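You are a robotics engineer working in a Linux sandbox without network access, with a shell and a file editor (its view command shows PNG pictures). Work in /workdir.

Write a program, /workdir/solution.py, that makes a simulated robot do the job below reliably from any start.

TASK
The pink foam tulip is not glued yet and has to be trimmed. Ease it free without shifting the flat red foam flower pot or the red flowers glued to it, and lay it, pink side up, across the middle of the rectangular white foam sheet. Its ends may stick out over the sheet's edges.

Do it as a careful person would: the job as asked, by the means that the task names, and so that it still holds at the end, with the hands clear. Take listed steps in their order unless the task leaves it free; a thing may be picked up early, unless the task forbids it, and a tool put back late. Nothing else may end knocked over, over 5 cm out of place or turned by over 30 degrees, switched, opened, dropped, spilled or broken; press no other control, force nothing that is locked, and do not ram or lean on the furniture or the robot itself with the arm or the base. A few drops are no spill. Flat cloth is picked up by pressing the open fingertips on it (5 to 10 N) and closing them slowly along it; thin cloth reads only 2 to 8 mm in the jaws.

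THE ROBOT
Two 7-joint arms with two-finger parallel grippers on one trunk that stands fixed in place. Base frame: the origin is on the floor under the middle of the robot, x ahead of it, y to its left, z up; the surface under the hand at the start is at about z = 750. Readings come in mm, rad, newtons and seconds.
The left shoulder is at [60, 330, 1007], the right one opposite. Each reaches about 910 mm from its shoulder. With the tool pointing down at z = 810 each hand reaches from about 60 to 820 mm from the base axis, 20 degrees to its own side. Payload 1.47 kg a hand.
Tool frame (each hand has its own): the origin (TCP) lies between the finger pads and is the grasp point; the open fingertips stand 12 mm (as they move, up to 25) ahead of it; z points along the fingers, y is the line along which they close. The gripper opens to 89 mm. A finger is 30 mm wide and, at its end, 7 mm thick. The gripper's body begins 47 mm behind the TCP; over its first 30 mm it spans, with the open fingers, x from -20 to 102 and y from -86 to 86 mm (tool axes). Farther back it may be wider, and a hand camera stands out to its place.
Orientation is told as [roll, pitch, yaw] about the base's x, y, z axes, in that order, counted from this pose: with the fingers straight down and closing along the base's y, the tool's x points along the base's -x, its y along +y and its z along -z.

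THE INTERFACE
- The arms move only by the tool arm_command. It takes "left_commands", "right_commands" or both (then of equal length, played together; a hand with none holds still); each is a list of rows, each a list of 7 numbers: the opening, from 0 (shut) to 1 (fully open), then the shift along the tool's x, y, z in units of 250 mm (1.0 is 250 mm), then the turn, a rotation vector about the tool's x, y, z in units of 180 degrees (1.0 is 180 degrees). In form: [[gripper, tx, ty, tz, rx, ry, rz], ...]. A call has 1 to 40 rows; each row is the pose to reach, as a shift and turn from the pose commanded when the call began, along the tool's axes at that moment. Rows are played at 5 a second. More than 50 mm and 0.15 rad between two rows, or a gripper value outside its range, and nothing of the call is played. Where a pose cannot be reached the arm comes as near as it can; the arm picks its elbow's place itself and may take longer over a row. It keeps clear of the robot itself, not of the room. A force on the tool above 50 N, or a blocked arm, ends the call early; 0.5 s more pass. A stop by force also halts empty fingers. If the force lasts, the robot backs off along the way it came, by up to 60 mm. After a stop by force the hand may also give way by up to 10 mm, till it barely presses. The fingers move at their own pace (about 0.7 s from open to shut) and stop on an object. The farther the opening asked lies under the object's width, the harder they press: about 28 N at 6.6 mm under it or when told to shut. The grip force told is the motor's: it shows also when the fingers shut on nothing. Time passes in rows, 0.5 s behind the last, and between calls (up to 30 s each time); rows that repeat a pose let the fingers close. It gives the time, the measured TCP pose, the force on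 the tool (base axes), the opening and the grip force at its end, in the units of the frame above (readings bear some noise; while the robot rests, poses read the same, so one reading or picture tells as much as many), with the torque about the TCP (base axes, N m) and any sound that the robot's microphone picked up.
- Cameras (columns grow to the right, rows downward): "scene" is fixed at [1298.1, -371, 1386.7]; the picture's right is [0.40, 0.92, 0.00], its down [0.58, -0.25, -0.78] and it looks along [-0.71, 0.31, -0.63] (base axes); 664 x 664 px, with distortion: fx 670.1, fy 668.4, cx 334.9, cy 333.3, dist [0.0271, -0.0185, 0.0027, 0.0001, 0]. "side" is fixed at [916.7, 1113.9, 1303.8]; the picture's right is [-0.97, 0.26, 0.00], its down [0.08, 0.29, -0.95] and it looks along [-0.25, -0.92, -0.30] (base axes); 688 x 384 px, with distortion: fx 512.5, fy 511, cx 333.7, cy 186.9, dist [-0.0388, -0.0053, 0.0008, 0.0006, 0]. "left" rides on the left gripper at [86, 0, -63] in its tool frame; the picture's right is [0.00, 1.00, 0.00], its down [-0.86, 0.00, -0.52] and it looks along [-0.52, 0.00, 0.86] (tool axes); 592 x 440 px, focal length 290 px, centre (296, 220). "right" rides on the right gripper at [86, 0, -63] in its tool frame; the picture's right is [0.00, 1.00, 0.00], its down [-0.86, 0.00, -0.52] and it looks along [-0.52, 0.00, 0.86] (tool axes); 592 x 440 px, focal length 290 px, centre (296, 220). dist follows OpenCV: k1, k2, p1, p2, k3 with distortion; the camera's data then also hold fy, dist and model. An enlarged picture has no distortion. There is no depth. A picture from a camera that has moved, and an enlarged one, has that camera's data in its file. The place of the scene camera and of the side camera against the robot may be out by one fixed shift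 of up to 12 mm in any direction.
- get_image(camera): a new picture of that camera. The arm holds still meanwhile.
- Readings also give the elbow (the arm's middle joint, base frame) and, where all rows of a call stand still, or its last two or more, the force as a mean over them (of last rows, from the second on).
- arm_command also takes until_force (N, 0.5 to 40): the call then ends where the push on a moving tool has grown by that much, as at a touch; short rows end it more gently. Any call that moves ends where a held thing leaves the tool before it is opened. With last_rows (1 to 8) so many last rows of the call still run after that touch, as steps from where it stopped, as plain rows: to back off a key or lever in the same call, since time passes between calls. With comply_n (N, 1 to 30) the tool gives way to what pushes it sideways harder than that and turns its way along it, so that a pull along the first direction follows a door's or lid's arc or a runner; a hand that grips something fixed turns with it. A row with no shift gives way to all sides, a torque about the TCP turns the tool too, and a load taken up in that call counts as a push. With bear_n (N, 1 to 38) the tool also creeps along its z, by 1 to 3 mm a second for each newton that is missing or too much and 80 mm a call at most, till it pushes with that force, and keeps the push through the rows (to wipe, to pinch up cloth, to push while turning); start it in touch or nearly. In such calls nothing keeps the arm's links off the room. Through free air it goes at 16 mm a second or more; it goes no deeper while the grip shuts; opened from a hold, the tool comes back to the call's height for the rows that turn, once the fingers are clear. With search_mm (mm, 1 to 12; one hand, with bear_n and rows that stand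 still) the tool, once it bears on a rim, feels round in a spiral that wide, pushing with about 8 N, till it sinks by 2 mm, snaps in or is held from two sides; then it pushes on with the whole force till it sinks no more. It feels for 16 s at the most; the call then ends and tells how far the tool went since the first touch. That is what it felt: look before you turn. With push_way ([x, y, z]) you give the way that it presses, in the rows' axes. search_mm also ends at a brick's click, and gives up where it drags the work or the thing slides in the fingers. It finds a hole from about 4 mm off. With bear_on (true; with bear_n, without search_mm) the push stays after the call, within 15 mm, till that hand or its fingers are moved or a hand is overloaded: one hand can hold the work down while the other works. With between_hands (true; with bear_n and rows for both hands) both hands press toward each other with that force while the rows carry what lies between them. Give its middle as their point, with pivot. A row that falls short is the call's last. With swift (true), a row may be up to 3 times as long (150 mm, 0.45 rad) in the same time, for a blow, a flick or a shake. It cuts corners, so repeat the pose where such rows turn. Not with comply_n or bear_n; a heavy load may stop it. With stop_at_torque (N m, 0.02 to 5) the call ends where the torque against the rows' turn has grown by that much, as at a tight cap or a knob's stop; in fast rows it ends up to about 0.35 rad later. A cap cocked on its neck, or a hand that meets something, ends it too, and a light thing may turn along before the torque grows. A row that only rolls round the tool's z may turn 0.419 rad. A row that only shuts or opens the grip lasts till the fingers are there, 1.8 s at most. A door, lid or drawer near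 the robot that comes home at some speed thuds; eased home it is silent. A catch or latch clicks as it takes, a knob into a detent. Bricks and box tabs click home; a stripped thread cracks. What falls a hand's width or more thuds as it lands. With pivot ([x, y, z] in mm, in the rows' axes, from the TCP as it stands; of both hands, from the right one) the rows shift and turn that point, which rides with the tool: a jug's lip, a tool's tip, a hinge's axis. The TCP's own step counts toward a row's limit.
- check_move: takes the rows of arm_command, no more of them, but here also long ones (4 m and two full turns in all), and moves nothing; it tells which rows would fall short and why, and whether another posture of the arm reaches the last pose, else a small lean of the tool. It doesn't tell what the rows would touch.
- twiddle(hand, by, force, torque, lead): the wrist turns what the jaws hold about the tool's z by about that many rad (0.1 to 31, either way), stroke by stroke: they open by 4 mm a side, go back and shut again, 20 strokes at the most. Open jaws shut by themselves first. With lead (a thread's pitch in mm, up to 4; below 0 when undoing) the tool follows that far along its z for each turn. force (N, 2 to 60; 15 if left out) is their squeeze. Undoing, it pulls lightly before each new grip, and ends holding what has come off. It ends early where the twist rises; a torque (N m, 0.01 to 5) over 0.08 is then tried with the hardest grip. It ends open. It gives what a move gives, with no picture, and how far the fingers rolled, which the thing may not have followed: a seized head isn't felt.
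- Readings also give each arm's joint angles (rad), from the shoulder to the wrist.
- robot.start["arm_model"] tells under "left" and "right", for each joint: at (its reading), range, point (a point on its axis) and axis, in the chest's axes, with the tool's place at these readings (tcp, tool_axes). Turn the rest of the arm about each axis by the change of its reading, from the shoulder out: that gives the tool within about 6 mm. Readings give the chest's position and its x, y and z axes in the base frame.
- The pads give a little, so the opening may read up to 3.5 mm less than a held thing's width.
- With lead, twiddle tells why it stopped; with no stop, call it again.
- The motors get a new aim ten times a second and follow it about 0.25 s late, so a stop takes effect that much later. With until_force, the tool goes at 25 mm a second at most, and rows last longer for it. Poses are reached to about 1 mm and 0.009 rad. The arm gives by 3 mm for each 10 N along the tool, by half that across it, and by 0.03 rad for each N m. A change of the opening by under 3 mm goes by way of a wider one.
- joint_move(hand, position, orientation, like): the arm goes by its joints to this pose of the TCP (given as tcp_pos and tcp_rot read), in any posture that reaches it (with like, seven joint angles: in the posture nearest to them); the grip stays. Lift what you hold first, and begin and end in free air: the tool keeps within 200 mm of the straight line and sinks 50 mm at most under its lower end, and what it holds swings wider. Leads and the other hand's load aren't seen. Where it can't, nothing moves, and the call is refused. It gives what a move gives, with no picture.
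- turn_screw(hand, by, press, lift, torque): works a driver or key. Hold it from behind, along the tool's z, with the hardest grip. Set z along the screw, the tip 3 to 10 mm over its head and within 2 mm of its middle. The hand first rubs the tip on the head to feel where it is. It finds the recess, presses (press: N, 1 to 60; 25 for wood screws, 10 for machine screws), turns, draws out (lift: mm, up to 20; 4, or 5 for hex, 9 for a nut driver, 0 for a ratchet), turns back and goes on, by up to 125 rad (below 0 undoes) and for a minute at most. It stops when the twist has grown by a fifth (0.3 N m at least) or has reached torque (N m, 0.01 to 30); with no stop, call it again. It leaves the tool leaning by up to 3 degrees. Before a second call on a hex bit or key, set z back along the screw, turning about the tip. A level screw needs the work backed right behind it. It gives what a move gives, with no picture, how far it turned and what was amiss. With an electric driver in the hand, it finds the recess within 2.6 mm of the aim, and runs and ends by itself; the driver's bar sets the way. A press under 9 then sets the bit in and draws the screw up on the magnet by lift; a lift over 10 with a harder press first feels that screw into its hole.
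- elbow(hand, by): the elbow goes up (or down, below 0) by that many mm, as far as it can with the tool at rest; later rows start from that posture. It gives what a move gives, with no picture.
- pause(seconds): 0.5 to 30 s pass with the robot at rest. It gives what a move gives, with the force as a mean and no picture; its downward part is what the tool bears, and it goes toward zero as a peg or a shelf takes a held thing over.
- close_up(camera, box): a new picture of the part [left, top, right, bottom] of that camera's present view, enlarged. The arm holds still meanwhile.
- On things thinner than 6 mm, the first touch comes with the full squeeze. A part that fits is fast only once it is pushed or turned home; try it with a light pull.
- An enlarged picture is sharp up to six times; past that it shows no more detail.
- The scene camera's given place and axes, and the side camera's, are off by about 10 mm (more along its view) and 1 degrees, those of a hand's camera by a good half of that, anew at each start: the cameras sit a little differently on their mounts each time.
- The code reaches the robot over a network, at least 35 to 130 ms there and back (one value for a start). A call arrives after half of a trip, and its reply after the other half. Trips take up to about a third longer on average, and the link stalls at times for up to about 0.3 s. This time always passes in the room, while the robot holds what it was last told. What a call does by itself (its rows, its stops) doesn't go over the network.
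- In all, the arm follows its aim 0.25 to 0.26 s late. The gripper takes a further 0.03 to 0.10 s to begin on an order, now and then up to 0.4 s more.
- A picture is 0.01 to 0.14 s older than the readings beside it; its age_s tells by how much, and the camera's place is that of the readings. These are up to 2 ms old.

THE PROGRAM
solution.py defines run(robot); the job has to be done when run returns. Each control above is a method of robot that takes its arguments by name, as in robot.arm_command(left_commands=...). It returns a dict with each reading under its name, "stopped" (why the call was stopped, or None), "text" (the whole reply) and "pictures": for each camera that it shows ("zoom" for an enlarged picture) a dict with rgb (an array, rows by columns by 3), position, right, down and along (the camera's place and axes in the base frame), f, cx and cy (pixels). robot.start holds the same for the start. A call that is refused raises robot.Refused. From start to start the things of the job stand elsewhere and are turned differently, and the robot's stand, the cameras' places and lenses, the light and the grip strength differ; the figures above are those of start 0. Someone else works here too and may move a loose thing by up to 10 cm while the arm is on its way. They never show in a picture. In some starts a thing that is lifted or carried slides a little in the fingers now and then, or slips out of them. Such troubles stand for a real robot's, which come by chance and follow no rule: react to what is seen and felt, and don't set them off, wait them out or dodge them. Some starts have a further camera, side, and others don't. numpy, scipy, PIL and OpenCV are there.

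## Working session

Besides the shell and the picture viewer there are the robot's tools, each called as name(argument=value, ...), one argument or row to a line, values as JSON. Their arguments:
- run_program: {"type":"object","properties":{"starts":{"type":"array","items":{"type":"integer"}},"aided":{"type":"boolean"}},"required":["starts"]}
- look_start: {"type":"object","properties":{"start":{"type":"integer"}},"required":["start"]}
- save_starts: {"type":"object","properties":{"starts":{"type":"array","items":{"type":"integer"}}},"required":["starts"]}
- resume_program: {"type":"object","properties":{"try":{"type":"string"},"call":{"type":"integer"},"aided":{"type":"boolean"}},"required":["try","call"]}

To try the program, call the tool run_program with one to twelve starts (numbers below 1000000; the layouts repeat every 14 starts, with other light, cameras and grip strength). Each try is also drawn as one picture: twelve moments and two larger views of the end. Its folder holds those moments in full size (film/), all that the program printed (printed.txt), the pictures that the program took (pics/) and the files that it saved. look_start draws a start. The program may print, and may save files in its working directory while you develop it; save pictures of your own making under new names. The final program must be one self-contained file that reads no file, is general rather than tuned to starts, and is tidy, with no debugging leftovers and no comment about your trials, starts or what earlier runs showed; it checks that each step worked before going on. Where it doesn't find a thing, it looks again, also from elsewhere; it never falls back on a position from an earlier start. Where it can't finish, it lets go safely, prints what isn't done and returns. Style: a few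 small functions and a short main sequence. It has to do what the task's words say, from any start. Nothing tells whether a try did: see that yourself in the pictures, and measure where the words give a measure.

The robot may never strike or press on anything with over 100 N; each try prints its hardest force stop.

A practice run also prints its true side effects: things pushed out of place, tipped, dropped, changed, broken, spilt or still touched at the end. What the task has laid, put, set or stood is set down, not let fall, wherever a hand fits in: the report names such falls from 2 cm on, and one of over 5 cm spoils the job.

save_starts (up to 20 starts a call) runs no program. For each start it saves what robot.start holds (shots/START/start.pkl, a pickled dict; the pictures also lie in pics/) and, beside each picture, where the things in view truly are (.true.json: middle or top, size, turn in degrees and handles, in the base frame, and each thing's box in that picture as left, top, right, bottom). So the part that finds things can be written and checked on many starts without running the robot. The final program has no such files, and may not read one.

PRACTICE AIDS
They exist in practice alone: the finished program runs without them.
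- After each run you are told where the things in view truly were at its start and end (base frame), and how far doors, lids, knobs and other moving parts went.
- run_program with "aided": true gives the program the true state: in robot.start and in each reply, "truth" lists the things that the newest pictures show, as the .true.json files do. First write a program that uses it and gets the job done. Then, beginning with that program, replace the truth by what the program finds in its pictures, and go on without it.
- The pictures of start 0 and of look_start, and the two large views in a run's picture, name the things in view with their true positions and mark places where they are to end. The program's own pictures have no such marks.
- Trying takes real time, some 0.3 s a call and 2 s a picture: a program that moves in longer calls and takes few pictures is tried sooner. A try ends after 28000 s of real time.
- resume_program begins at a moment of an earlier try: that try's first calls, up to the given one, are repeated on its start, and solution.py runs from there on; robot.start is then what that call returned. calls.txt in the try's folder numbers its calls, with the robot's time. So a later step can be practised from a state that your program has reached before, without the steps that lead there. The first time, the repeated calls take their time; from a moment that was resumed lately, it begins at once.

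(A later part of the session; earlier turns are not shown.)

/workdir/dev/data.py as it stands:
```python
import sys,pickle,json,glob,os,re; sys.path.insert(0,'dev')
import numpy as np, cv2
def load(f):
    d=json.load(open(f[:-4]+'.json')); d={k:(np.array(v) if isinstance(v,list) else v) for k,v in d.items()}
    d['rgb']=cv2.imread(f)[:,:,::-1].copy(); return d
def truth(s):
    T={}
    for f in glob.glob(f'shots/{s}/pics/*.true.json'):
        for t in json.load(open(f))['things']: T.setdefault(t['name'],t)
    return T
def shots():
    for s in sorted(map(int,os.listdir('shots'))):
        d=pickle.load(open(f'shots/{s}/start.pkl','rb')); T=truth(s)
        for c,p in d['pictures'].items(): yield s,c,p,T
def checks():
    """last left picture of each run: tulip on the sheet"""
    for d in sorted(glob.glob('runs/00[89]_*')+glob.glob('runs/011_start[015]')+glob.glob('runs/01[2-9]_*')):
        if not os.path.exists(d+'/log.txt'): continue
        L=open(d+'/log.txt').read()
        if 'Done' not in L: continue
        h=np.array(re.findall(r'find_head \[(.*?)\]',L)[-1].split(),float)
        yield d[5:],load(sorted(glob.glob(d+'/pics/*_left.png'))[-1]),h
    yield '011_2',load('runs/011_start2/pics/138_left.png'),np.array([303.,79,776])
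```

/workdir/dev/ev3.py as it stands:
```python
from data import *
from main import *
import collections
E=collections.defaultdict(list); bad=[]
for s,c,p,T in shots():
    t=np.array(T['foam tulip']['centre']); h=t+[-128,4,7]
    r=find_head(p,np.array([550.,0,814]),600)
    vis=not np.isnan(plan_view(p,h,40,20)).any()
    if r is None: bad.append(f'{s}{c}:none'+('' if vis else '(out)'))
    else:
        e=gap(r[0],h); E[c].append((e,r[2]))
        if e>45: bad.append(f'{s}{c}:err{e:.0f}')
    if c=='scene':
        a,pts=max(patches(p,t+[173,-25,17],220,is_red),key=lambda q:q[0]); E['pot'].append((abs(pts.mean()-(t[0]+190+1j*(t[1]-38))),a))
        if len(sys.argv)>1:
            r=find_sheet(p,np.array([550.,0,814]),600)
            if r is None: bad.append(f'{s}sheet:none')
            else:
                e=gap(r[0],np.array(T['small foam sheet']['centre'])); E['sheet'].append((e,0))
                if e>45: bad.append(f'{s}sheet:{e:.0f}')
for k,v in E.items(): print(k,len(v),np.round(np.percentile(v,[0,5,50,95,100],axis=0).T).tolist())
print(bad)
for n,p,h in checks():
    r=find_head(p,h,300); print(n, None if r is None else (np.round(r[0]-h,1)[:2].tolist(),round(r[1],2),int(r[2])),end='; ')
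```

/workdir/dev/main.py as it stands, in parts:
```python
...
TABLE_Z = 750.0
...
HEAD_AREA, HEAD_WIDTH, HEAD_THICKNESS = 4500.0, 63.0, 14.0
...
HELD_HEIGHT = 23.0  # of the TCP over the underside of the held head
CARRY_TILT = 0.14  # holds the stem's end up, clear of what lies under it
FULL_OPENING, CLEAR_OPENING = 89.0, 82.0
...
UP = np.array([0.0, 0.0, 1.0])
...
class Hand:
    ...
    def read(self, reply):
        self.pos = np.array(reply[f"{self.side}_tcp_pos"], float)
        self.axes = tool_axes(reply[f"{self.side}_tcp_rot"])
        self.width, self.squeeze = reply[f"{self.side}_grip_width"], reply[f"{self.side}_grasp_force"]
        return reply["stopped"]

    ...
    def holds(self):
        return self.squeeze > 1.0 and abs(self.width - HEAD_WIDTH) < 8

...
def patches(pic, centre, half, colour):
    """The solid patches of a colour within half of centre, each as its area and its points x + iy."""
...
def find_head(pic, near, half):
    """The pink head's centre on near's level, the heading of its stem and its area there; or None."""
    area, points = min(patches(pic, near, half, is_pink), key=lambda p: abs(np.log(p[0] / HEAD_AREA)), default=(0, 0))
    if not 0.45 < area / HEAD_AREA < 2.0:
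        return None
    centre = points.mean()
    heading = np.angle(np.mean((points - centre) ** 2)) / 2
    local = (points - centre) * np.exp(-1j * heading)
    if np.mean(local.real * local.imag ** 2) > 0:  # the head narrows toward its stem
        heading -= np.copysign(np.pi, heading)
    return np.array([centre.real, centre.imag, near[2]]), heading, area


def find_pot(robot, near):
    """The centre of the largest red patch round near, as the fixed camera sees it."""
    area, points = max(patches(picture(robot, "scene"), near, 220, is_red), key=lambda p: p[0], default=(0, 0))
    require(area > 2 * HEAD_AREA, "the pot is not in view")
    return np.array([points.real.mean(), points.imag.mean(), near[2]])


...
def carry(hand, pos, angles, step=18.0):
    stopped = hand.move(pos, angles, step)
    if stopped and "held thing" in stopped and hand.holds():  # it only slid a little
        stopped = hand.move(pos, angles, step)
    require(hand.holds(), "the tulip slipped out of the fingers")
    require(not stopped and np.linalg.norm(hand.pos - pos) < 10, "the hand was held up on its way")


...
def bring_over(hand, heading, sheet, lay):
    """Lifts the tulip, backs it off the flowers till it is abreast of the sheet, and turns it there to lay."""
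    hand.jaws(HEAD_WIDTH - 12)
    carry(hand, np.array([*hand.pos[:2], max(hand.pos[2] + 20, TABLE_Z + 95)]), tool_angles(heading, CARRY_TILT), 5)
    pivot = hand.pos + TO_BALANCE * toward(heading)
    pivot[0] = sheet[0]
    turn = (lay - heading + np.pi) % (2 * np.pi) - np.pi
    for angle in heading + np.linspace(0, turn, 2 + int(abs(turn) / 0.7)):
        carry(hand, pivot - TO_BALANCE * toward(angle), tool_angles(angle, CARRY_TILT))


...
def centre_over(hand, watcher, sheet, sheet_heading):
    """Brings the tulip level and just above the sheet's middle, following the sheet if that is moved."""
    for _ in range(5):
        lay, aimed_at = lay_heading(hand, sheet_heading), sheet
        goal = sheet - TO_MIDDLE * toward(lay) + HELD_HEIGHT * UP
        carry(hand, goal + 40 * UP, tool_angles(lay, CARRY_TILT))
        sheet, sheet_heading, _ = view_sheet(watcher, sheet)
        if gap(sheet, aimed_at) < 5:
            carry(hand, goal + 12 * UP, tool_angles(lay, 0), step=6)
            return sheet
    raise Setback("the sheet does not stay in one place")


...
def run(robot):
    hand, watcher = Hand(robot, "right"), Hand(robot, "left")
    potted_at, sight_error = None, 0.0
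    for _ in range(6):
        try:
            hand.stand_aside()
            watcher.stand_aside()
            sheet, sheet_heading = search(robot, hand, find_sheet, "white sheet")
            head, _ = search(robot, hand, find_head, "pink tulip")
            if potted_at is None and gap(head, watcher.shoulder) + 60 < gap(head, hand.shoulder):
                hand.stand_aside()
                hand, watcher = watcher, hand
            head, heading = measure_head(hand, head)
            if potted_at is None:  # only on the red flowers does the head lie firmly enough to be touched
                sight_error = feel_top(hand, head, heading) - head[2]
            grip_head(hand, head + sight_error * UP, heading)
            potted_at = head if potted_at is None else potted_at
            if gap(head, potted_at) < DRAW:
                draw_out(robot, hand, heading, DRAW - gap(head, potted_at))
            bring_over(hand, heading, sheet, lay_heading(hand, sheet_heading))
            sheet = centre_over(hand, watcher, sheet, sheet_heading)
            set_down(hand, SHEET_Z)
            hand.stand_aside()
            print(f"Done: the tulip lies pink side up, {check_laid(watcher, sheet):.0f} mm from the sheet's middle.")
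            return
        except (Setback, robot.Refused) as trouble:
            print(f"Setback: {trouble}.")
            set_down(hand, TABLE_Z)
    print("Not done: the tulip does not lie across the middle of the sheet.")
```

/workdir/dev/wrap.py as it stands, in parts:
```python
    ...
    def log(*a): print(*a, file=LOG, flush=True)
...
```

```bash
cd /workdir && python3 - <<'EOF'
s=open('dev/main.py').read()
def rep(a,b):
    global s
    assert s.count(a)==1,a
    s=s.replace(a,b)
rep('''    area, points = min(patches(pic, near, half, is_pink), key=lambda p: abs(np.log(p[0] / HEAD_AREA)), default=(0, 0))
''','''    plump = [(area, points) for area, points in patches(pic, near, half, is_pink) if points.var() < 0.24 * area]
    area, points = min(plump, key=lambda patch: abs(np.log(patch[0] / HEAD_AREA)), default=(0, None))
''')
rep("key=lambda p: p[0], default=(0, 0))","key=lambda p: p[0], default=(0, None))")
rep('CARRY_TILT = 0.14  # holds the stem\'s end up, clear of what lies under it','CARRY_Z, CARRY_TILT = TABLE_Z + 100, 0.2  # the stem\'s end stays clear of what lies under it, even if it sags')
rep('max(hand.pos[2] + 20, TABLE_Z + 95)','max(hand.pos[2] + 20, CARRY_Z)')
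rep('carry(hand, goal + 40 * UP,','carry(hand, np.array([*goal[:2], CARRY_Z]),')
rep('self.squeeze > 1.0','self.squeeze > 0.7')
rep('for _ in range(6):','for _ in range(8):')
open('dev/main.py','w').write(s)
EOF
cat dev/main.py dev/wrap.py > solution.py; python3 -m py_compile solution.py; python3 dev/ev3.py | cut -c1-700 | head -6
```

```text
scene 80 [[3.0, 5.0, 16.0, 38.0, 45.0], [4712.0, 5075.0, 5370.0, 6267.0, 6880.0]]
pot 80 [[2.0, 6.0, 15.0, 34.0, 50.0], [18465.0, 19233.0, 20212.0, 21347.0, 22040.0]]
side 76 [[1.0, 4.0, 15.0, 39.0, 66.0], [5072.0, 5603.0, 6540.0, 8658.0, 8976.0]]
right 68 [[1.0, 3.0, 10.0, 20.0, 23.0], [3916.0, 4884.0, 5510.0, 5953.0, 6212.0]]
left 64 [[1.0, 2.0, 11.0, 25.0, 38.0], [2168.0, 2714.0, 5028.0, 5811.0, 6144.0]]
['0right:none', '0left:none', '3left:none', '5right:none(out)', '6right:none', '6side:err66', '8left:none', '13right:none(out)', '16side:err51', '19left:none', '21left:none', '26left:none', '27right:none(out)', '28right:none', '30right:none(out)', '32side:none', '35left:none', '40left:none', '41right:none(out)', '41side:none', '44right:none(out)', '44left:none(out)', '48left:none', '51side:none', '64right:none', '64left:none', '68right:none', '68left:none', '69right:none(out)', '71side:err54', '73side:none', '74left:none', '75left:none(out)', '76left:none', '78left:none']
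```

run_program(
  starts=[21,22,23,24,25,26,27,28,29,30,31,32],
  aided=true,
)

```text
start 21: the program ran to its end; ended at 97 s after 76 calls; force stops 0; side effects: none; picture: runs/017_start21/film.png
truly, at the start (base frame, mm): foam tulip middle [771.0, -145.0, 807.0], turned 90.0 degrees; small foam sheet middle [398.0, -21.0, 757.0], turned -42.0 degrees; foam flower pot middle [961.0, -184.0, 801.0], turned 90.0 degrees; foam flower middle [761.0, -274.0, 791.0], turned 90.0 degrees; foam flower middle [759.0, -196.0, 791.0], turned 90.0 degrees; wooden box lid middle [650.0, -576.0, 819.0], turned to -0.0 degrees (shut 0.0, open 100.0); foam offcut middle [629.0, 201.0, 819.0], turned 96.0 degrees; foam offcut middle [628.0, 83.0, 789.0], turned 2.0 degrees; foam offcut middle [672.0, 78.0, 823.0], turned 94.0 degrees; foam flower middle [804.0, -313.0, 791.0], turned 90.0 degrees; foam offcut middle [654.0, 178.0, 810.0], turned 144.0 degrees; foam offcut middle [681.0, 72.0, 806.0], turned 67.0 degrees; foam flower middle [756.0, -117.0, 791.0], turned 90.0 degrees; wooden box middle [650.0, -576.0, 781.0], turned 85.0 degrees; foam offcut middle [642.0, 267.0, 786.0], turned 65.0 degrees; foam offcut middle [728.0, 207.0, 828.0], turned 121.0 degrees
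truly, at the end (base frame, mm): foam tulip middle [396.0, -19.0, 770.0], turned 161.0 degrees; small foam sheet middle [398.0, -21.0, 757.0], turned -42.0 degrees; foam flower pot middle [961.0, -184.0, 801.0], turned 90.0 degrees; foam offcut middle [629.0, 201.0, 819.0], turned 96.0 degrees; foam offcut middle [628.0, 83.0, 789.0], turned 2.0 degrees; foam offcut middle [654.0, 178.0, 810.0], turned 144.0 degrees; foam offcut middle [672.0, 78.0, 823.0], turned 94.0 degrees; foam offcut middle [681.0, 72.0, 806.0], turned 67.0 degrees; foam offcut middle [642.0, 267.0, 786.0], turned 65.0 degrees; foam offcut middle [728.0, 207.0, 828.0], turned 121.0 degrees; foam bar middle [681.0, 278.0, 795.0], turned 29.0 degrees; foam scrap middle [690.0, 257.0, 793.0], turned 102.0 degrees; foam offcut middle [730.0, 188.0, 806.0], turned 101.0 degrees; wooden box lid middle [650.0, -576.0, 819.0], turned to -0.0 degrees (shut 0.0, open 100.0); foam offcut middle [742.0, 198.0, 790.0], turned 55.0 degrees; scrap tub middle [340.0, -810.0, 785.0], turned 90.0 degrees
truly, parts that move: wooden box lid turns from 0 (shut) to 100 (open) degrees: -0 at the start, -0 to -0 on the way, -0 at the end
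Done: the tulip lies pink side up, 5 mm from the sheet's middle.

start 22: the program ran to its end; ended at 93 s after 77 calls; force stops 0; side effects: none; picture: runs/017_start22/film.png
truly, at the start (base frame, mm): foam tulip middle [771.0, -95.0, 807.0], turned 90.0 degrees; small foam sheet middle [361.0, -66.0, 756.0], turned -5.0 degrees; foam flower pot middle [961.0, -133.0, 801.0], turned 90.0 degrees; foam offcut middle [629.0, 251.0, 819.0], turned 96.0 degrees; foam offcut middle [628.0, 133.0, 789.0], turned 3.0 degrees; foam offcut middle [672.0, 129.0, 823.0], turned 94.0 degrees; foam offcut middle [654.0, 229.0, 810.0], turned 144.0 degrees; foam offcut middle [681.0, 122.0, 806.0], turned 67.0 degrees; foam offcut middle [642.0, 317.0, 786.0], turned 65.0 degrees; foam offcut middle [728.0, 257.0, 828.0], turned 121.0 degrees; foam offcut middle [730.0, 238.0, 806.0], turned 101.0 degrees; foam scrap middle [689.0, 307.0, 793.0], turned 102.0 degrees; foam bar middle [681.0, 328.0, 795.0], turned 29.0 degrees; foam flower middle [761.0, -223.0, 791.0], turned 90.0 degrees; foam flower middle [759.0, -145.0, 791.0], turned 90.0 degrees; foam offcut middle [742.0, 248.0, 790.0], turned 55.0 degrees
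truly, at the end (base frame, mm): foam tulip middle [354.0, -73.0, 769.0], turned -180.0 degrees; small foam sheet middle [361.0, -66.0, 756.0], turned -5.0 degrees; foam flower pot middle [961.0, -133.0, 801.0], turned 90.0 degrees; foam offcut middle [628.0, 133.0, 789.0], turned 3.0 degrees; foam offcut middle [672.0, 129.0, 823.0], turned 94.0 degrees; foam offcut middle [629.0, 251.0, 819.0], turned 96.0 degrees; foam offcut middle [681.0, 122.0, 806.0], turned 67.0 degrees; scrap tub middle [340.0, -760.0, 785.0], turned 90.0 degrees; foam offcut middle [654.0, 229.0, 810.0], turned 144.0 degrees; wooden box lid middle [650.0, -526.0, 819.0], turned to -0.0 degrees (shut 0.0, open 100.0); foam flower middle [756.0, -67.0, 791.0], turned 90.0 degrees; foam offcut middle [642.0, 317.0, 786.0], turned 65.0 degrees; foam flower middle [785.0, -16.0, 791.0], turned 90.0 degrees; wooden box middle [650.0, -526.0, 781.0], turned 85.0 degrees; foam offcut middle [728.0, 257.0, 828.0], turned 121.0 degrees; foam leaf middle [747.0, 67.0, 785.0], turned 126.0 degrees
truly, parts that move: wooden box lid turns from 0 (shut) to 100 (open) degrees: -0 at the start, -0 to -0 on the way, -0 at the end
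Done: the tulip lies pink side up, 5 mm from the sheet's middle.

start 23: the program ran to its end; ended at 101 s after 77 calls; force stops 0; side effects: none; picture: runs/017_start23/film.png
truly, at the start (base frame, mm): foam tulip middle [771.0, -95.0, 807.0], turned 90.0 degrees; small foam sheet middle [354.0, 104.0, 756.0], turned 90.0 degrees; foam flower pot middle [961.0, -134.0, 801.0], turned 90.0 degrees; foam offcut middle [629.0, 251.0, 819.0], turned 96.0 degrees; foam flower middle [759.0, -146.0, 791.0], turned 90.0 degrees; foam flower middle [756.0, -67.0, 791.0], turned 90.0 degrees; foam flower middle [761.0, -224.0, 791.0], turned 90.0 degrees; foam offcut middle [654.0, 228.0, 810.0], turned 144.0 degrees; foam offcut middle [628.0, 133.0, 789.0], turned 2.0 degrees; foam offcut middle [672.0, 128.0, 823.0], turned 94.0 degrees; foam offcut middle [642.0, 317.0, 786.0], turned 65.0 degrees; foam offcut middle [681.0, 122.0, 806.0], turned 67.0 degrees; foam flower middle [785.0, -16.0, 791.0], turned 90.0 degrees; foam offcut middle [728.0, 257.0, 828.0], turned 121.0 degrees; foam bar middle [681.0, 328.0, 795.0], turned 29.0 degrees; foam scrap middle [690.0, 307.0, 793.0], turned 102.0 degrees
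truly, at the end (base frame, mm): foam tulip middle [338.0, 93.0, 769.0], turned -175.0 degrees; small foam sheet middle [354.0, 104.0, 756.0], turned 90.0 degrees; foam flower pot middle [961.0, -134.0, 801.0], turned 90.0 degrees; foam offcut middle [629.0, 251.0, 819.0], turned 96.0 degrees; foam offcut middle [654.0, 228.0, 810.0], turned 144.0 degrees; foam offcut middle [628.0, 133.0, 789.0], turned 2.0 degrees; foam offcut middle [642.0, 317.0, 786.0], turned 65.0 degrees; scrap tub middle [340.0, -760.0, 785.0], turned 90.0 degrees; foam offcut middle [672.0, 128.0, 823.0], turned 94.0 degrees; wooden box lid middle [650.0, -526.0, 819.0], turned to -0.0 degrees (shut 0.0, open 100.0); foam bar middle [681.0, 328.0, 795.0], turned 29.0 degrees; foam scrap middle [690.0, 307.0, 793.0], turned 102.0 degrees; foam offcut middle [681.0, 122.0, 806.0], turned 67.0 degrees; foam offcut middle [728.0, 257.0, 828.0], turned 121.0 degrees; wooden box middle [650.0, -526.0, 781.0], turned 85.0 degrees; foam offcut middle [730.0, 238.0, 806.0], turned 101.0 degrees
truly, parts that move: wooden box lid turns from 0 (shut) to 100 (open) degrees: -0 at the start, -0 to -0 on the way, -0 at the end
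Done: the tulip lies pink side up, 11 mm from the sheet's middle.

start 24: the program ran to its end; ended at 96 s after 77 calls; force stops 0; side effects: none; picture: runs/017_start24/film.png
truly, at the start (base frame, mm): foam tulip middle [771.0, -95.0, 807.0], turned 90.0 degrees; small foam sheet middle [366.0, 118.0, 756.0], turned -95.0 degrees; foam flower pot middle [961.0, -133.0, 801.0], turned 90.0 degrees; foam offcut middle [629.0, 251.0, 819.0], turned 96.0 degrees; foam offcut middle [654.0, 229.0, 810.0], turned 144.0 degrees; foam offcut middle [628.0, 133.0, 789.0], turned 3.0 degrees; foam offcut middle [672.0, 129.0, 823.0], turned 94.0 degrees; foam offcut middle [642.0, 317.0, 786.0], turned 65.0 degrees; foam offcut middle [681.0, 122.0, 806.0], turned 67.0 degrees; foam flower middle [761.0, -223.0, 791.0], turned 90.0 degrees; foam flower middle [759.0, -145.0, 791.0], turned 90.0 degrees; foam offcut middle [728.0, 257.0, 828.0], turned 121.0 degrees; foam bar middle [681.0, 328.0, 795.0], turned 29.0 degrees; foam scrap middle [689.0, 307.0, 793.0], turned 102.0 degrees; foam offcut middle [730.0, 238.0, 806.0], turned 101.0 degrees; foam flower middle [756.0, -67.0, 791.0], turned 90.0 degrees
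truly, at the end (base frame, mm): foam tulip middle [365.0, 113.0, 769.0], turned -180.0 degrees; small foam sheet middle [366.0, 118.0, 756.0], turned -95.0 degrees; foam flower pot middle [961.0, -134.0, 801.0], turned 90.0 degrees; foam offcut middle [629.0, 251.0, 819.0], turned 96.0 degrees; foam offcut middle [654.0, 229.0, 810.0], turned 144.0 degrees; foam offcut middle [642.0, 317.0, 786.0], turned 65.0 degrees; foam offcut middle [628.0, 133.0, 789.0], turned 3.0 degrees; foam offcut middle [672.0, 129.0, 823.0], turned 94.0 degrees; foam bar middle [681.0, 328.0, 795.0], turned 29.0 degrees; scrap tub middle [340.0, -760.0, 785.0], turned 90.0 degrees; foam scrap middle [689.0, 307.0, 793.0], turned 102.0 degrees; foam offcut middle [681.0, 122.0, 806.0], turned 67.0 degrees; foam offcut middle [728.0, 257.0, 828.0], turned 121.0 degrees; wooden box lid middle [650.0, -526.0, 819.0], turned to -0.0 degrees (shut 0.0, open 100.0); foam offcut middle [730.0, 238.0, 806.0], turned 101.0 degrees; foam sheet offcut middle [624.0, 482.0, 766.0], turned 102.0 degrees
truly, parts that move: wooden box lid turns from 0 (shut) to 100 (open) degrees: -0 at the start, -0 to -0 on the way, -0 at the end
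Done: the tulip lies pink side up, 7 mm from the sheet's middle.

start 25: the program ran to its end; ended at 229 s after 172 calls; force stops 0; side effects: pink flower broken; picture: runs/017_start25/film.png
truly, at the start (base frame, mm): foam tulip middle [771.0, -45.0, 807.0], turned 90.0 degrees; small foam sheet middle [340.0, 212.0, 756.0], turned -15.0 degrees; foam flower pot middle [961.0, -84.0, 801.0], turned 90.0 degrees; foam flower middle [759.0, -96.0, 791.0], turned 90.0 degrees; foam flower middle [761.0, -174.0, 791.0], turned 90.0 degrees; foam flower middle [756.0, -17.0, 791.0], turned 90.0 degrees; foam offcut middle [629.0, 301.0, 819.0], turned 96.0 degrees; foam offcut middle [654.0, 278.0, 810.0], turned 144.0 degrees; foam flower middle [785.0, 34.0, 791.0], turned 90.0 degrees; foam flower middle [804.0, -213.0, 791.0], turned 90.0 degrees; foam offcut middle [628.0, 183.0, 789.0], turned 2.0 degrees; foam offcut middle [672.0, 178.0, 823.0], turned 94.0 degrees; foam offcut middle [642.0, 367.0, 786.0], turned 65.0 degrees; foam offcut middle [681.0, 172.0, 806.0], turned 67.0 degrees; foam bar middle [681.0, 378.0, 795.0], turned 29.0 degrees; foam offcut middle [728.0, 307.0, 828.0], turned 121.0 degrees
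truly, at the end (base frame, mm): foam tulip middle [329.0, 215.0, 769.0], turned 171.0 degrees; small foam sheet middle [340.0, 212.0, 756.0], turned -15.0 degrees; foam flower pot middle [961.0, -84.0, 801.0], turned 90.0 degrees; foam offcut middle [629.0, 301.0, 819.0], turned 96.0 degrees; scrap tub middle [340.0, -710.0, 785.0], turned 90.0 degrees; foam offcut middle [642.0, 367.0, 786.0], turned 65.0 degrees; foam offcut middle [654.0, 278.0, 810.0], turned 144.0 degrees; foam offcut middle [628.0, 183.0, 789.0], turned 2.0 degrees; wooden box lid middle [650.0, -476.0, 819.0], turned to -0.0 degrees (shut 0.0, open 100.0); foam bar middle [681.0, 378.0, 795.0], turned 29.0 degrees; foam scrap middle [690.0, 357.0, 793.0], turned 102.0 degrees; foam offcut middle [672.0, 178.0, 823.0], turned 94.0 degrees; foam sheet offcut middle [624.0, 531.0, 766.0], turned 102.0 degrees; foam offcut middle [728.0, 307.0, 828.0], turned 121.0 degrees; wooden box middle [650.0, -476.0, 781.0], turned 85.0 degrees; pencil middle [450.0, -790.0, 754.0], turned 96.0 degrees
truly, parts that move: wooden box lid turns from 0 (shut) to 100 (open) degrees: -0 at the start, -0 to -0 on the way, -0 at the end
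Setback: the tulip slipped out of the fingers.
Setback: the tulip slipped out of the fingers.
Setback: the fingers closed on nothing.
Done: the tulip lies pink side up, 7 mm from the sheet's middle.

start 26: the program ran to its end; ended at 96 s after 78 calls; force stops 0; side effects: none; picture: runs/017_start26/film.png
truly, at the start (base frame, mm): foam tulip middle [821.0, -95.0, 807.0], turned 90.0 degrees; small foam sheet middle [372.0, 4.0, 756.0], turned -167.0 degrees; foam flower pot middle [1011.0, -133.0, 801.0], turned 90.0 degrees; foam offcut middle [678.0, 133.0, 789.0], turned 3.0 degrees; foam offcut middle [679.0, 251.0, 819.0], turned 96.0 degrees; foam offcut middle [722.0, 129.0, 823.0], turned 94.0 degrees; foam offcut middle [704.0, 229.0, 810.0], turned 144.0 degrees; foam offcut middle [731.0, 122.0, 806.0], turned 67.0 degrees; foam flower middle [809.0, -145.0, 791.0], turned 90.0 degrees; foam offcut middle [692.0, 317.0, 786.0], turned 65.0 degrees; foam flower middle [811.0, -223.0, 791.0], turned 90.0 degrees; foam offcut middle [778.0, 257.0, 828.0], turned 121.0 degrees; foam flower middle [806.0, -67.0, 791.0], turned 90.0 degrees; foam offcut middle [780.0, 238.0, 806.0], turned 101.0 degrees; foam flower middle [835.0, -16.0, 791.0], turned 90.0 degrees; foam bar middle [731.0, 328.0, 795.0], turned 29.0 degrees
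truly, at the end (base frame, mm): foam tulip middle [357.0, 1.0, 769.0], turned -159.0 degrees; small foam sheet middle [372.0, 4.0, 756.0], turned -167.0 degrees; foam flower pot middle [1011.0, -133.0, 801.0], turned 90.0 degrees; foam offcut middle [679.0, 251.0, 819.0], turned 96.0 degrees; foam offcut middle [678.0, 133.0, 789.0], turned 3.0 degrees; scrap tub middle [390.0, -760.0, 785.0], turned 90.0 degrees; foam offcut middle [722.0, 129.0, 823.0], turned 94.0 degrees; foam offcut middle [704.0, 229.0, 810.0], turned 144.0 degrees; foam offcut middle [731.0, 122.0, 806.0], turned 67.0 degrees; foam offcut middle [692.0, 317.0, 786.0], turned 65.0 degrees; wooden box lid middle [700.0, -526.0, 819.0], turned to -0.0 degrees (shut 0.0, open 100.0)
truly, parts that move: wooden box lid turns from 0 (shut) to 100 (open) degrees: -0 at the start, -0 to -0 on the way, -0 at the end
Done: the tulip lies pink side up, 5 mm from the sheet's middle.

start 27: the program ran to its end; ended at 99 s after 77 calls; force stops 0; side effects: none; picture: runs/017_start27/film.png
truly, at the start (base frame, mm): foam tulip middle [771.0, -95.0, 807.0], turned 90.0 degrees; small foam sheet middle [347.0, 242.0, 756.0], turned 84.0 degrees; foam flower pot middle [961.0, -133.0, 801.0], turned 90.0 degrees; scrap tub middle [340.0, -760.0, 785.0], turned 90.0 degrees; wooden box lid middle [650.0, -526.0, 819.0], turned to -0.0 degrees (shut 0.0, open 100.0); foam offcut middle [629.0, 251.0, 819.0], turned 96.0 degrees; foam offcut middle [654.0, 229.0, 810.0], turned 144.0 degrees; wooden box middle [650.0, -526.0, 781.0], turned 85.0 degrees; foam offcut middle [628.0, 133.0, 789.0], turned 3.0 degrees; foam offcut middle [642.0, 317.0, 786.0], turned 65.0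 degrees; foam offcut middle [672.0, 129.0, 823.0], turned 94.0 degrees; pencil middle [450.0, -840.0, 754.0], turned 96.0 degrees; foam bar middle [681.0, 328.0, 795.0], turned 29.0 degrees; foam offcut middle [681.0, 122.0, 806.0], turned 67.0 degrees; foam offcut middle [728.0, 257.0, 828.0], turned 121.0 degrees; foam scrap middle [689.0, 307.0, 793.0], turned 102.0 degrees
truly, at the end (base frame, mm): foam tulip middle [341.0, 236.0, 769.0], turned -179.0 degrees; small foam sheet middle [347.0, 243.0, 756.0], turned 84.0 degrees; foam flower pot middle [961.0, -133.0, 801.0], turned 90.0 degrees; foam offcut middle [629.0, 251.0, 819.0], turned 96.0 degrees; foam offcut middle [642.0, 317.0, 786.0], turned 65.0 degrees; scrap tub middle [340.0, -760.0, 785.0], turned 90.0 degrees; foam sheet offcut middle [624.0, 482.0, 766.0], turned 102.0 degrees; foam offcut middle [654.0, 229.0, 810.0], turned 144.0 degrees; foam bar middle [681.0, 328.0, 795.0], turned 29.0 degrees; wooden box lid middle [650.0, -526.0, 819.0], turned to -0.0 degrees (shut 0.0, open 100.0); pot of red poster paint middle [300.0, 710.0, 771.0], turned 90.0 degrees; foam scrap middle [689.0, 307.0, 793.0], turned 102.0 degrees; unpainted foam flower head middle [469.0, 711.0, 759.0], turned 104.0 degrees; wooden box middle [650.0, -526.0, 781.0], turned 85.0 degrees; foam offcut middle [628.0, 133.0, 789.0], turned 3.0 degrees; foam offcut middle [728.0, 257.0, 828.0], turned 121.0 degrees
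truly, parts that move: wooden box lid turns from 0 (shut) to 100 (open) degrees: -0 at the start, -0 to -0 on the way, -0 at the end
Done: the tulip lies pink side up, 7 mm from the sheet's middle.

start 28: the program ran to its end; ended at 95 s after 73 calls; force stops 0; side effects: none; picture: runs/017_start28/film.png
truly, at the start (base frame, mm): foam tulip middle [771.0, -45.0, 807.0], turned 90.0 degrees; small foam sheet middle [407.0, -2.0, 757.0], turned -79.0 degrees; foam flower pot middle [961.0, -83.0, 801.0], turned 90.0 degrees; foam flower middle [761.0, -173.0, 791.0], turned 90.0 degrees; foam offcut middle [628.0, 183.0, 789.0], turned 3.0 degrees; foam offcut middle [629.0, 301.0, 819.0], turned 96.0 degrees; foam flower middle [759.0, -95.0, 791.0], turned 90.0 degrees; foam offcut middle [672.0, 179.0, 823.0], turned 94.0 degrees; wooden box lid middle [650.0, -476.0, 819.0], turned to -0.0 degrees (shut 0.0, open 100.0); foam offcut middle [654.0, 279.0, 810.0], turned 144.0 degrees; foam offcut middle [681.0, 172.0, 806.0], turned 67.0 degrees; foam flower middle [805.0, -213.0, 791.0], turned 90.0 degrees; foam flower middle [756.0, -17.0, 791.0], turned 90.0 degrees; wooden box middle [650.0, -476.0, 781.0], turned 85.0 degrees
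truly, at the end (base frame, mm): foam tulip middle [393.0, -8.0, 770.0], turned -163.0 degrees; small foam sheet middle [407.0, -2.0, 757.0], turned -79.0 degrees; foam flower pot middle [962.0, -84.0, 801.0], turned 90.0 degrees; foam offcut middle [628.0, 183.0, 789.0], turned 3.0 degrees; foam offcut middle [672.0, 179.0, 823.0], turned 94.0 degrees; foam offcut middle [629.0, 301.0, 819.0], turned 96.0 degrees; foam offcut middle [681.0, 172.0, 806.0], turned 67.0 degrees; foam offcut middle [654.0, 279.0, 810.0], turned 144.0 degrees; scrap tub middle [340.0, -710.0, 785.0], turned 90.0 degrees; foam offcut middle [642.0, 367.0, 786.0], turned 65.0 degrees; foam offcut middle [728.0, 307.0, 828.0], turned 121.0 degrees; wooden box lid middle [650.0, -476.0, 819.0], turned to -0.0 degrees (shut 0.0, open 100.0); foam flower middle [757.0, -18.0, 791.0], turned 90.0 degrees; foam flower middle [785.0, 33.0, 791.0], turned 90.0 degrees; foam offcut middle [730.0, 288.0, 806.0], turned 101.0 degrees; foam leaf middle [747.0, 117.0, 785.0], turned 126.0 degrees
truly, parts that move: wooden box lid turns from 0 (shut) to 100 (open) degrees: -0 at the start, -0 to -0 on the way, -0 at the end
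Done: the tulip lies pink side up, 3 mm from the sheet's middle.

start 29: the program ran to its end; ended at 101 s after 77 calls; force stops 0; side effects: none; picture: runs/017_start29/film.png
truly, at the start (base frame, mm): foam tulip middle [771.0, -95.0, 807.0], turned 90.0 degrees; small foam sheet middle [348.0, 36.0, 756.0], turned 136.0 degrees; foam flower pot middle [961.0, -133.0, 801.0], turned 90.0 degrees; foam offcut middle [628.0, 133.0, 789.0], turned 3.0 degrees; foam offcut middle [672.0, 129.0, 823.0], turned 94.0 degrees; foam offcut middle [629.0, 251.0, 819.0], turned 96.0 degrees; foam offcut middle [654.0, 229.0, 810.0], turned 144.0 degrees; foam offcut middle [681.0, 122.0, 806.0], turned 67.0 degrees; foam flower middle [759.0, -145.0, 791.0], turned 90.0 degrees; foam flower middle [761.0, -223.0, 791.0], turned 90.0 degrees; foam flower middle [756.0, -67.0, 791.0], turned 90.0 degrees; foam offcut middle [728.0, 257.0, 828.0], turned 121.0 degrees; foam offcut middle [642.0, 317.0, 786.0], turned 65.0 degrees; foam offcut middle [730.0, 238.0, 806.0], turned 101.0 degrees; foam scrap middle [689.0, 307.0, 793.0], turned 102.0 degrees; foam bar middle [681.0, 328.0, 795.0], turned 29.0 degrees
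truly, at the end (base frame, mm): foam tulip middle [338.0, 35.0, 769.0], turned 161.0 degrees; small foam sheet middle [348.0, 36.0, 756.0], turned 136.0 degrees; foam flower pot middle [961.0, -133.0, 801.0], turned 90.0 degrees; foam offcut middle [629.0, 251.0, 819.0], turned 96.0 degrees; foam offcut middle [628.0, 133.0, 789.0], turned 3.0 degrees; foam offcut middle [654.0, 229.0, 810.0], turned 144.0 degrees; foam offcut middle [672.0, 129.0, 823.0], turned 94.0 degrees; scrap tub middle [340.0, -760.0, 785.0], turned 90.0 degrees; foam offcut middle [681.0, 122.0, 806.0], turned 67.0 degrees; foam offcut middle [642.0, 317.0, 786.0], turned 65.0 degrees; wooden box lid middle [650.0, -526.0, 819.0], turned to -0.0 degrees (shut 0.0, open 100.0); foam bar middle [681.0, 328.0, 795.0], turned 29.0 degrees; foam offcut middle [728.0, 257.0, 828.0], turned 121.0 degrees; wooden box middle [650.0, -526.0, 781.0], turned 85.0 degrees; foam offcut middle [730.0, 238.0, 806.0], turned 101.0 degrees
truly, parts that move: wooden box lid turns from 0 (shut) to 100 (open) degrees: -0 at the start, -0 to -0 on the way, -0 at the end
Done: the tulip lies pink side up, 9 mm from the sheet's middle.

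start 30: the program ran to its end; ended at 149 s after 114 calls; force stops 0; side effects: none; picture: runs/017_start30/film.png
truly, at the start (base frame, mm): foam tulip middle [771.0, -145.0, 807.0], turned 90.0 degrees; small foam sheet middle [329.0, 223.0, 756.0], turned 171.0 degrees; foam flower pot middle [961.0, -184.0, 801.0], turned 90.0 degrees; wooden box lid middle [650.0, -576.0, 819.0], turned to -0.0 degrees (shut 0.0, open 100.0); scrap tub middle [340.0, -810.0, 785.0], turned 90.0 degrees; wooden box middle [650.0, -576.0, 781.0], turned 85.0 degrees; foam offcut middle [629.0, 201.0, 819.0], turned 96.0 degrees; foam offcut middle [654.0, 178.0, 810.0], turned 144.0 degrees; pencil middle [450.0, -890.0, 754.0], turned 96.0 degrees; foam offcut middle [628.0, 83.0, 789.0], turned 2.0 degrees; foam offcut middle [672.0, 78.0, 823.0], turned 94.0 degrees; foam offcut middle [642.0, 267.0, 786.0], turned 65.0 degrees; foam bar middle [681.0, 278.0, 795.0], turned 29.0 degrees; foam offcut middle [681.0, 72.0, 806.0], turned 67.0 degrees; foam offcut middle [728.0, 207.0, 828.0], turned 121.0 degrees; foam scrap middle [690.0, 257.0, 793.0], turned 102.0 degrees
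truly, at the end (base frame, mm): foam tulip middle [314.0, 227.0, 769.0], turned 178.0 degrees; small foam sheet middle [329.0, 223.0, 756.0], turned 171.0 degrees; foam flower pot middle [961.0, -184.0, 801.0], turned 90.0 degrees; pot of red poster paint middle [300.0, 660.0, 771.0], turned 90.0 degrees; foam sheet offcut middle [624.0, 431.0, 766.0], turned 102.0 degrees; foam offcut middle [629.0, 201.0, 819.0], turned 96.0 degrees; foam offcut middle [642.0, 267.0, 786.0], turned 65.0 degrees; wooden box lid middle [650.0, -576.0, 819.0], turned to -0.0 degrees (shut 0.0, open 100.0); unpainted foam flower head middle [470.0, 661.0, 759.0], turned 104.0 degrees; scrap tub middle [340.0, -810.0, 785.0], turned 90.0 degrees; foam bar middle [681.0, 278.0, 795.0], turned 29.0 degrees; foam offcut middle [654.0, 178.0, 810.0], turned 144.0 degrees; wooden box middle [650.0, -576.0, 781.0], turned 85.0 degrees; foam scrap middle [690.0, 257.0, 793.0], turned 102.0 degrees
truly, parts that move: wooden box lid turns from 0 (shut) to 100 (open) degrees: -0 at the start, -0 to -0 on the way, -0 at the end
Setback: the tulip slipped out of the fingers.
Done: the tulip lies pink side up, 7 mm from the sheet's middle.

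start 31: the program ran to its end; ended at 92 s after 76 calls; force stops 0; side effects: none; picture: runs/017_start31/film.png
truly, at the start (base frame, mm): foam tulip middle [771.0, -95.0, 807.0], turned 90.0 degrees; small foam sheet middle [345.0, -14.0, 756.0], turned -20.0 degrees; foam flower pot middle [961.0, -133.0, 801.0], turned 90.0 degrees; foam offcut middle [628.0, 133.0, 789.0], turned 3.0 degrees; foam offcut middle [672.0, 129.0, 823.0], turned 94.0 degrees; foam offcut middle [629.0, 251.0, 819.0], turned 96.0 degrees; foam offcut middle [681.0, 122.0, 806.0], turned 67.0 degrees; foam offcut middle [654.0, 229.0, 810.0], turned 144.0 degrees; foam flower middle [761.0, -223.0, 791.0], turned 90.0 degrees; foam flower middle [759.0, -145.0, 791.0], turned 90.0 degrees; foam flower middle [756.0, -67.0, 791.0], turned 90.0 degrees
truly, at the end (base frame, mm): foam tulip middle [340.0, -20.0, 769.0], turned 167.0 degrees; small foam sheet middle [345.0, -14.0, 756.0], turned -20.0 degrees; foam flower pot middle [961.0, -133.0, 801.0], turned 90.0 degrees; foam offcut middle [628.0, 133.0, 789.0], turned 3.0 degrees; foam offcut middle [629.0, 251.0, 819.0], turned 96.0 degrees; foam offcut middle [672.0, 129.0, 823.0], turned 94.0 degrees; foam offcut middle [654.0, 229.0, 810.0], turned 144.0 degrees; scrap tub middle [340.0, -760.0, 785.0], turned 90.0 degrees; foam offcut middle [681.0, 122.0, 806.0], turned 67.0 degrees; wooden box lid middle [650.0, -526.0, 819.0], turned to -0.0 degrees (shut 0.0, open 100.0); foam offcut middle [642.0, 317.0, 786.0], turned 65.0 degrees; foam offcut middle [728.0, 257.0, 828.0], turned 121.0 degrees; wooden box middle [650.0, -526.0, 781.0], turned 85.0 degrees; foam bar middle [681.0, 328.0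, 795.0], turned 29.0 degrees; foam scrap middle [689.0, 307.0, 793.0], turned 102.0 degrees; foam offcut middle [730.0, 238.0, 806.0], turned 101.0 degrees
truly, parts that move: wooden box lid turns from 0 (shut) to 100 (open) degrees: -0 at the start, -0 to -0 on the way, -0 at the end
Done: the tulip lies pink side up, 2 mm from the sheet's middle.

start 32: the program ran to its end; ended at 102 s after 77 calls; force stops 0; side effects: none; picture: runs/017_start32/film.png
truly, at the start (base frame, mm): foam tulip middle [771.0, -145.0, 807.0], turned 90.0 degrees; small foam sheet middle [390.0, 128.0, 756.0], turned 174.0 degrees; foam flower pot middle [961.0, -183.0, 801.0], turned 90.0 degrees; foam offcut middle [629.0, 201.0, 819.0], turned 96.0 degrees; foam offcut middle [654.0, 179.0, 810.0], turned 144.0 degrees; foam offcut middle [628.0, 83.0, 789.0], turned 3.0 degrees; foam offcut middle [642.0, 267.0, 786.0], turned 65.0 degrees; scrap tub middle [340.0, -810.0, 785.0], turned 90.0 degrees; foam offcut middle [672.0, 79.0, 823.0], turned 94.0 degrees; foam bar middle [681.0, 278.0, 795.0], turned 29.0 degrees; foam offcut middle [681.0, 72.0, 806.0], turned 67.0 degrees; foam scrap middle [689.0, 257.0, 793.0], turned 102.0 degrees; foam offcut middle [728.0, 207.0, 828.0], turned 121.0 degrees; wooden box lid middle [650.0, -576.0, 819.0], turned to -0.0 degrees (shut 0.0, open 100.0); foam offcut middle [730.0, 188.0, 806.0], turned 101.0 degrees; foam offcut middle [742.0, 198.0, 790.0], turned 55.0 degrees
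truly, at the end (base frame, mm): foam tulip middle [377.0, 128.0, 769.0], turned -180.0 degrees; small foam sheet middle [390.0, 129.0, 756.0], turned 174.0 degrees; foam flower pot middle [961.0, -183.0, 801.0], turned 90.0 degrees; foam offcut middle [629.0, 201.0, 819.0], turned 96.0 degrees; foam offcut middle [642.0, 267.0, 786.0], turned 65.0 degrees; foam offcut middle [654.0, 179.0, 810.0], turned 144.0 degrees; foam bar middle [681.0, 278.0, 795.0], turned 29.0 degrees; foam scrap middle [689.0, 257.0, 793.0], turned 102.0 degrees; foam offcut middle [628.0, 83.0, 789.0], turned 3.0 degrees; foam sheet offcut middle [624.0, 432.0, 766.0], turned 102.0 degrees; foam offcut middle [728.0, 207.0, 828.0], turned 121.0 degrees; foam offcut middle [672.0, 79.0, 823.0], turned 94.0 degrees; wooden box lid middle [650.0, -576.0, 819.0], turned to -0.0 degrees (shut 0.0, open 100.0); foam offcut middle [730.0, 188.0, 806.0], turned 101.0 degrees; foam offcut middle [681.0, 72.0, 806.0], turned 67.0 degrees; scrap tub middle [340.0, -810.0, 785.0], turned 90.0 degrees
truly, parts that move: wooden box lid turns from 0 (shut) to 100 (open) degrees: -0 at the start, -0 to -0 on the way, -0 at the end
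Done: the tulip lies pink side up, 4 mm from the sheet's middle.
```

```bash
cd /workdir && grep -e 'carry' -e PRINT -e 'grip_head' -e '= measure' -e '= feel' runs/017_start25/log.txt | sed -e 's/|pot.*|eet[^S]*//' -e 's/stopped in row//' -e 's/(right hand)//' | cut -c1-150 | sed -n '1,2p;10,52p'; echo; grep -B3 -A1 'slipped' runs/017_start30/log.txt | sed -e 's/|pot.*|eet[^S]*//' | cut -c1-150
```

```text
   = measure_head [643.1  -41.93 822.44] -0.1
   = feel_top 814.04
37 56s draw_out>carry  R 643.1 -42.9 826.7 / -0.003 -0.004 3.035 w 63.2 5.1 Fz 0.2  |lip 771 -47 811 y90 t1 
39 58s draw_out>carry  R 633.0 -40.9 828.9 / 0.005 -0.007 3.035 w 63.2 4.6 Fz 0.4  |lip 761 -45 811 y90 t1 
41 59s draw_out>carry  R 621.3 -40.3 829.5 / 0.0 -0.016 3.044 w 63.2 4.4 Fz 1.0  |lip 749 -43 811 y91 t1 
43 61s draw_out>carry  R 609.4 -38.6 829.6 / -0.006 -0.022 3.035 w 63.2 4.7 Fz 0.3  |lip 737 -42 811 y90 t1 
45 62s draw_out>carry  R 600.4 -37.8 831.2 / 0.007 -0.019 3.035 w 63.2 4.5 Fz -0.9  |lip 728 -42 813 y90 t1 
47 64s draw_out>carry  R 586.7 -36.0 831.4 / -0.005 -0.023 3.042 w 63.2 4.3 Fz -0.3  |lip 714 -39 813 y91 t1 
49 66s draw_out>carry  R 576.9 -34.7 833.2 / 0.002 -0.026 3.035 w 63.2 4.9 Fz 0.0  |lip 705 -39 813 y90 t2 
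51 68s draw_out>carry  R 564.8 -34.6 833.4 / 0.002 -0.026 3.033 w 63.2 4.3 Fz 0.5  |lip 693 -38 814 y90 t2 
53 69s draw_out>carry  R 554.0 -33.0 835.4 / -0.002 -0.035 3.044 w 63.2 4.5 Fz -0.1  |lip 682 -36 815 y91 t2 
56 72s bring_over>carry  R 553.9 -33.0 855.0 / 0.0 0.194 3.033 w 59.2 24.0 Fz -0.7  |lip 683 -37 863 y90 t11 
57 76s bring_over>carry  R 258.8 -34.9 853.4 / -0.002 0.202 3.04 w 59.2 23.4 Fz 0.4  |lip 388 -38 862 y91 t12 
58 78s bring_over>carry  R 271.6 -85.9 854.9 / -0.002 0.203 -2.548 w 59.2 23.7 Fz -0.3  |lip 373 -5 864 y130 t12 
59 80s bring_over>carry  R 315.7 -117.7 855.4 / 0.003 0.199 -1.854 w 59.2 23.4 Fz -0.2  |lip 342 9 864 y170 t11 
60 82s centre_over>carry  R 309.4 -18.3 852.2 / 0.002 0.19 -1.845 w 50.7 0.1 Fz 0.6  |lip 347 50 767 y171 t3 STOP  8 : the held thing left the tool; t
PRINT Setback: the tulip slipped out of the fingers.
   = measure_head [324.3  -76.03 770.67] 1.3
83 109s grip_head>jaws  R 281.7 -71.6 872.9 / 0.004 0.548 3.138 w 81.9 0.1 Fz 0.2  |lip 347 50 767 y171 t3 
85 112s grip_head>travel  R 324.6 -75.5 822.7 / -0.005 0.004 -1.84 w 81.9 0.0 Fz 0.9  |lip 347 50 767 y171 t3 
87 118s grip_head>move  R 324.2 -77.0 765.5 / 0.003 0.0 -1.843 w 81.9 0.0 Fz -0.4  |lip 347 50 767 y171 t3 
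88 120s grip_head>move  R 324.4 -77.0 770.7 / 0.003 0.0 -1.843 w 81.9 0.2 Fz -0.8  |lip 347 50 767 y171 t3 
89 120s grip_head>jaws  R 324.4 -76.9 770.7 / 0.003 0.0 -1.843 w 66.1 0.1 Fz 0.0  |lip 347 50 767 y171 t3 
90 122s grip_head>jaws  R 324.6 -77.2 771.2 / 0.003 0.0 -1.843 w 60.9 1.6 Fz 0.4  |lip 348 49 767 y171 t3 
91 123s grip_head>jaws  R 324.6 -77.2 771.2 / 0.003 0.0 -1.843 w 60.9 1.9 Fz 0.8  |lip 348 49 767 y171 t3 
93 127s bring_over>carry  R 325.2 -76.6 830.8 / 0.002 0.149 -1.839 w 51.2 0.0 Fz 0.2  |lip 351 53 767 y171 t4 STOP  14 : the held thing left the tool;
PRINT Setback: the tulip slipped out of the fingers.
   = measure_head [325.42 -72.73 769.67] 1.29
116 151s grip_head>jaws  R 280.7 -69.4 871.4 / 0.0 0.541 3.131 w 82.0 0.1 Fz 0.2  |lip 351 53 767 y171 t4 
118 154s grip_head>travel  R 325.6 -73.7 820.8 / -0.001 0.003 -1.847 w 82.0 0.1 Fz -0.7  |lip 351 53 767 y171 t4 
120 161s grip_head>move  R 326.6 -72.2 764.9 / 0.0 0.005 -1.85 w 82.0 0.4 Fz 1.8  |lip 351 53 767 y171 t4 
121 162s grip_head>move  R 326.4 -72.7 770.7 / 0.0 0.005 -1.848 w 82.0 0.0 Fz -0.3  |lip 351 53 767 y171 t4 
122 163s grip_head>jaws  R 326.5 -72.6 770.7 / -0.001 -0.002 -1.848 w 66.0 0.1 Fz 0.2  |lip 351 53 767 y171 t4 
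123 165s grip_head>jaws  R 326.6 -72.3 771.1 / 0.0 -0.002 -1.85 w 60.0 0.2 Fz 1.6  |lip 350 53 767 y171 t4 
PRINT Setback: the fingers closed on nothing.
   = measure_head [326.2  -72.76 769.71] 1.3
146 190s grip_head>jaws  R 281.5 -70.9 872.1 / -0.003 0.546 3.129 w 82.1 0.0 Fz 0.4  |lip 350 53 767 y171 t4 
148 193s grip_head>travel  R 326.3 -72.2 821.6 / 0.002 0.0 -1.836 w 82.1 0.1 Fz 0.9  |lip 350 53 767 y171 t4 
150 200s grip_head>move  R 326.4 -73.3 765.1 / 0.0 0.002 -1.838 w 82.2 1.0 Fz 2.0  |lip 350 53 767 y171 t4 
151 201s grip_head>move  R 325.6 -73.1 770.2 / 0.002 0.002 -1.84 w 82.1 0.1 Fz -0.4  |lip 350 53 767 y171 t4 
152 202s grip_head>jaws  R 325.8 -73.1 770.2 / 0.002 0.002 -1.838 w 66.2 0.0 Fz -0.5  |lip 350 53 767 y171 t4 
153 203s grip_head>jaws  R 325.4 -72.8 771.0 / 0.0 0.0 -1.838 w 60.5 0.8 Fz 2.7  |lip 351 54 767 y171 t4 
154 204s grip_head>jaws  R 325.4 -72.8 771.0 / 0.0 0.002 -1.838 w 60.5 0.7 Fz 3.0  |lip 351 54 767 y171 t4 
156 209s bring_over>carry  R 327.2 -74.2 848.7 / -0.004 0.195 -1.838 w 58.1 25.4 Fz 0.3  |lip 352 51 870 y171 t15 
157 210s bring_over>carry  R 316.6 -73.5 848.2 / 0.0 0.204 -1.838 w 58.1 25.0 Fz -1.0  |lip 341 51 870 y170 t15 

63 86s centre_over>view_sheet  L 325.8 380.3 1019.6 / 0.004 0.714 1.573 w 88.9 0.1 Fz 0.2  |lip 313 228 842 y176 t5 
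   = find_sheet [328.8 223.4 762. ] 1.4
65 89s centre_over>carry  R 301.9 97.7 804.2 / 0.002 0.021 -1.74 w 50.7 0.0 Fz -1.7  |lip 316 221 769 y176 t0 STOP stopped in row 9 (right hand): the 
PRINT Setback: the tulip slipped out of the fingers.
66 90s set_down>jaws  R 301.8 97.8 804.2 / 0.002 0.021 -1.74 w 82.0 0.1 Fz 0.5  |lip 316 221 769 y176 t0 
```

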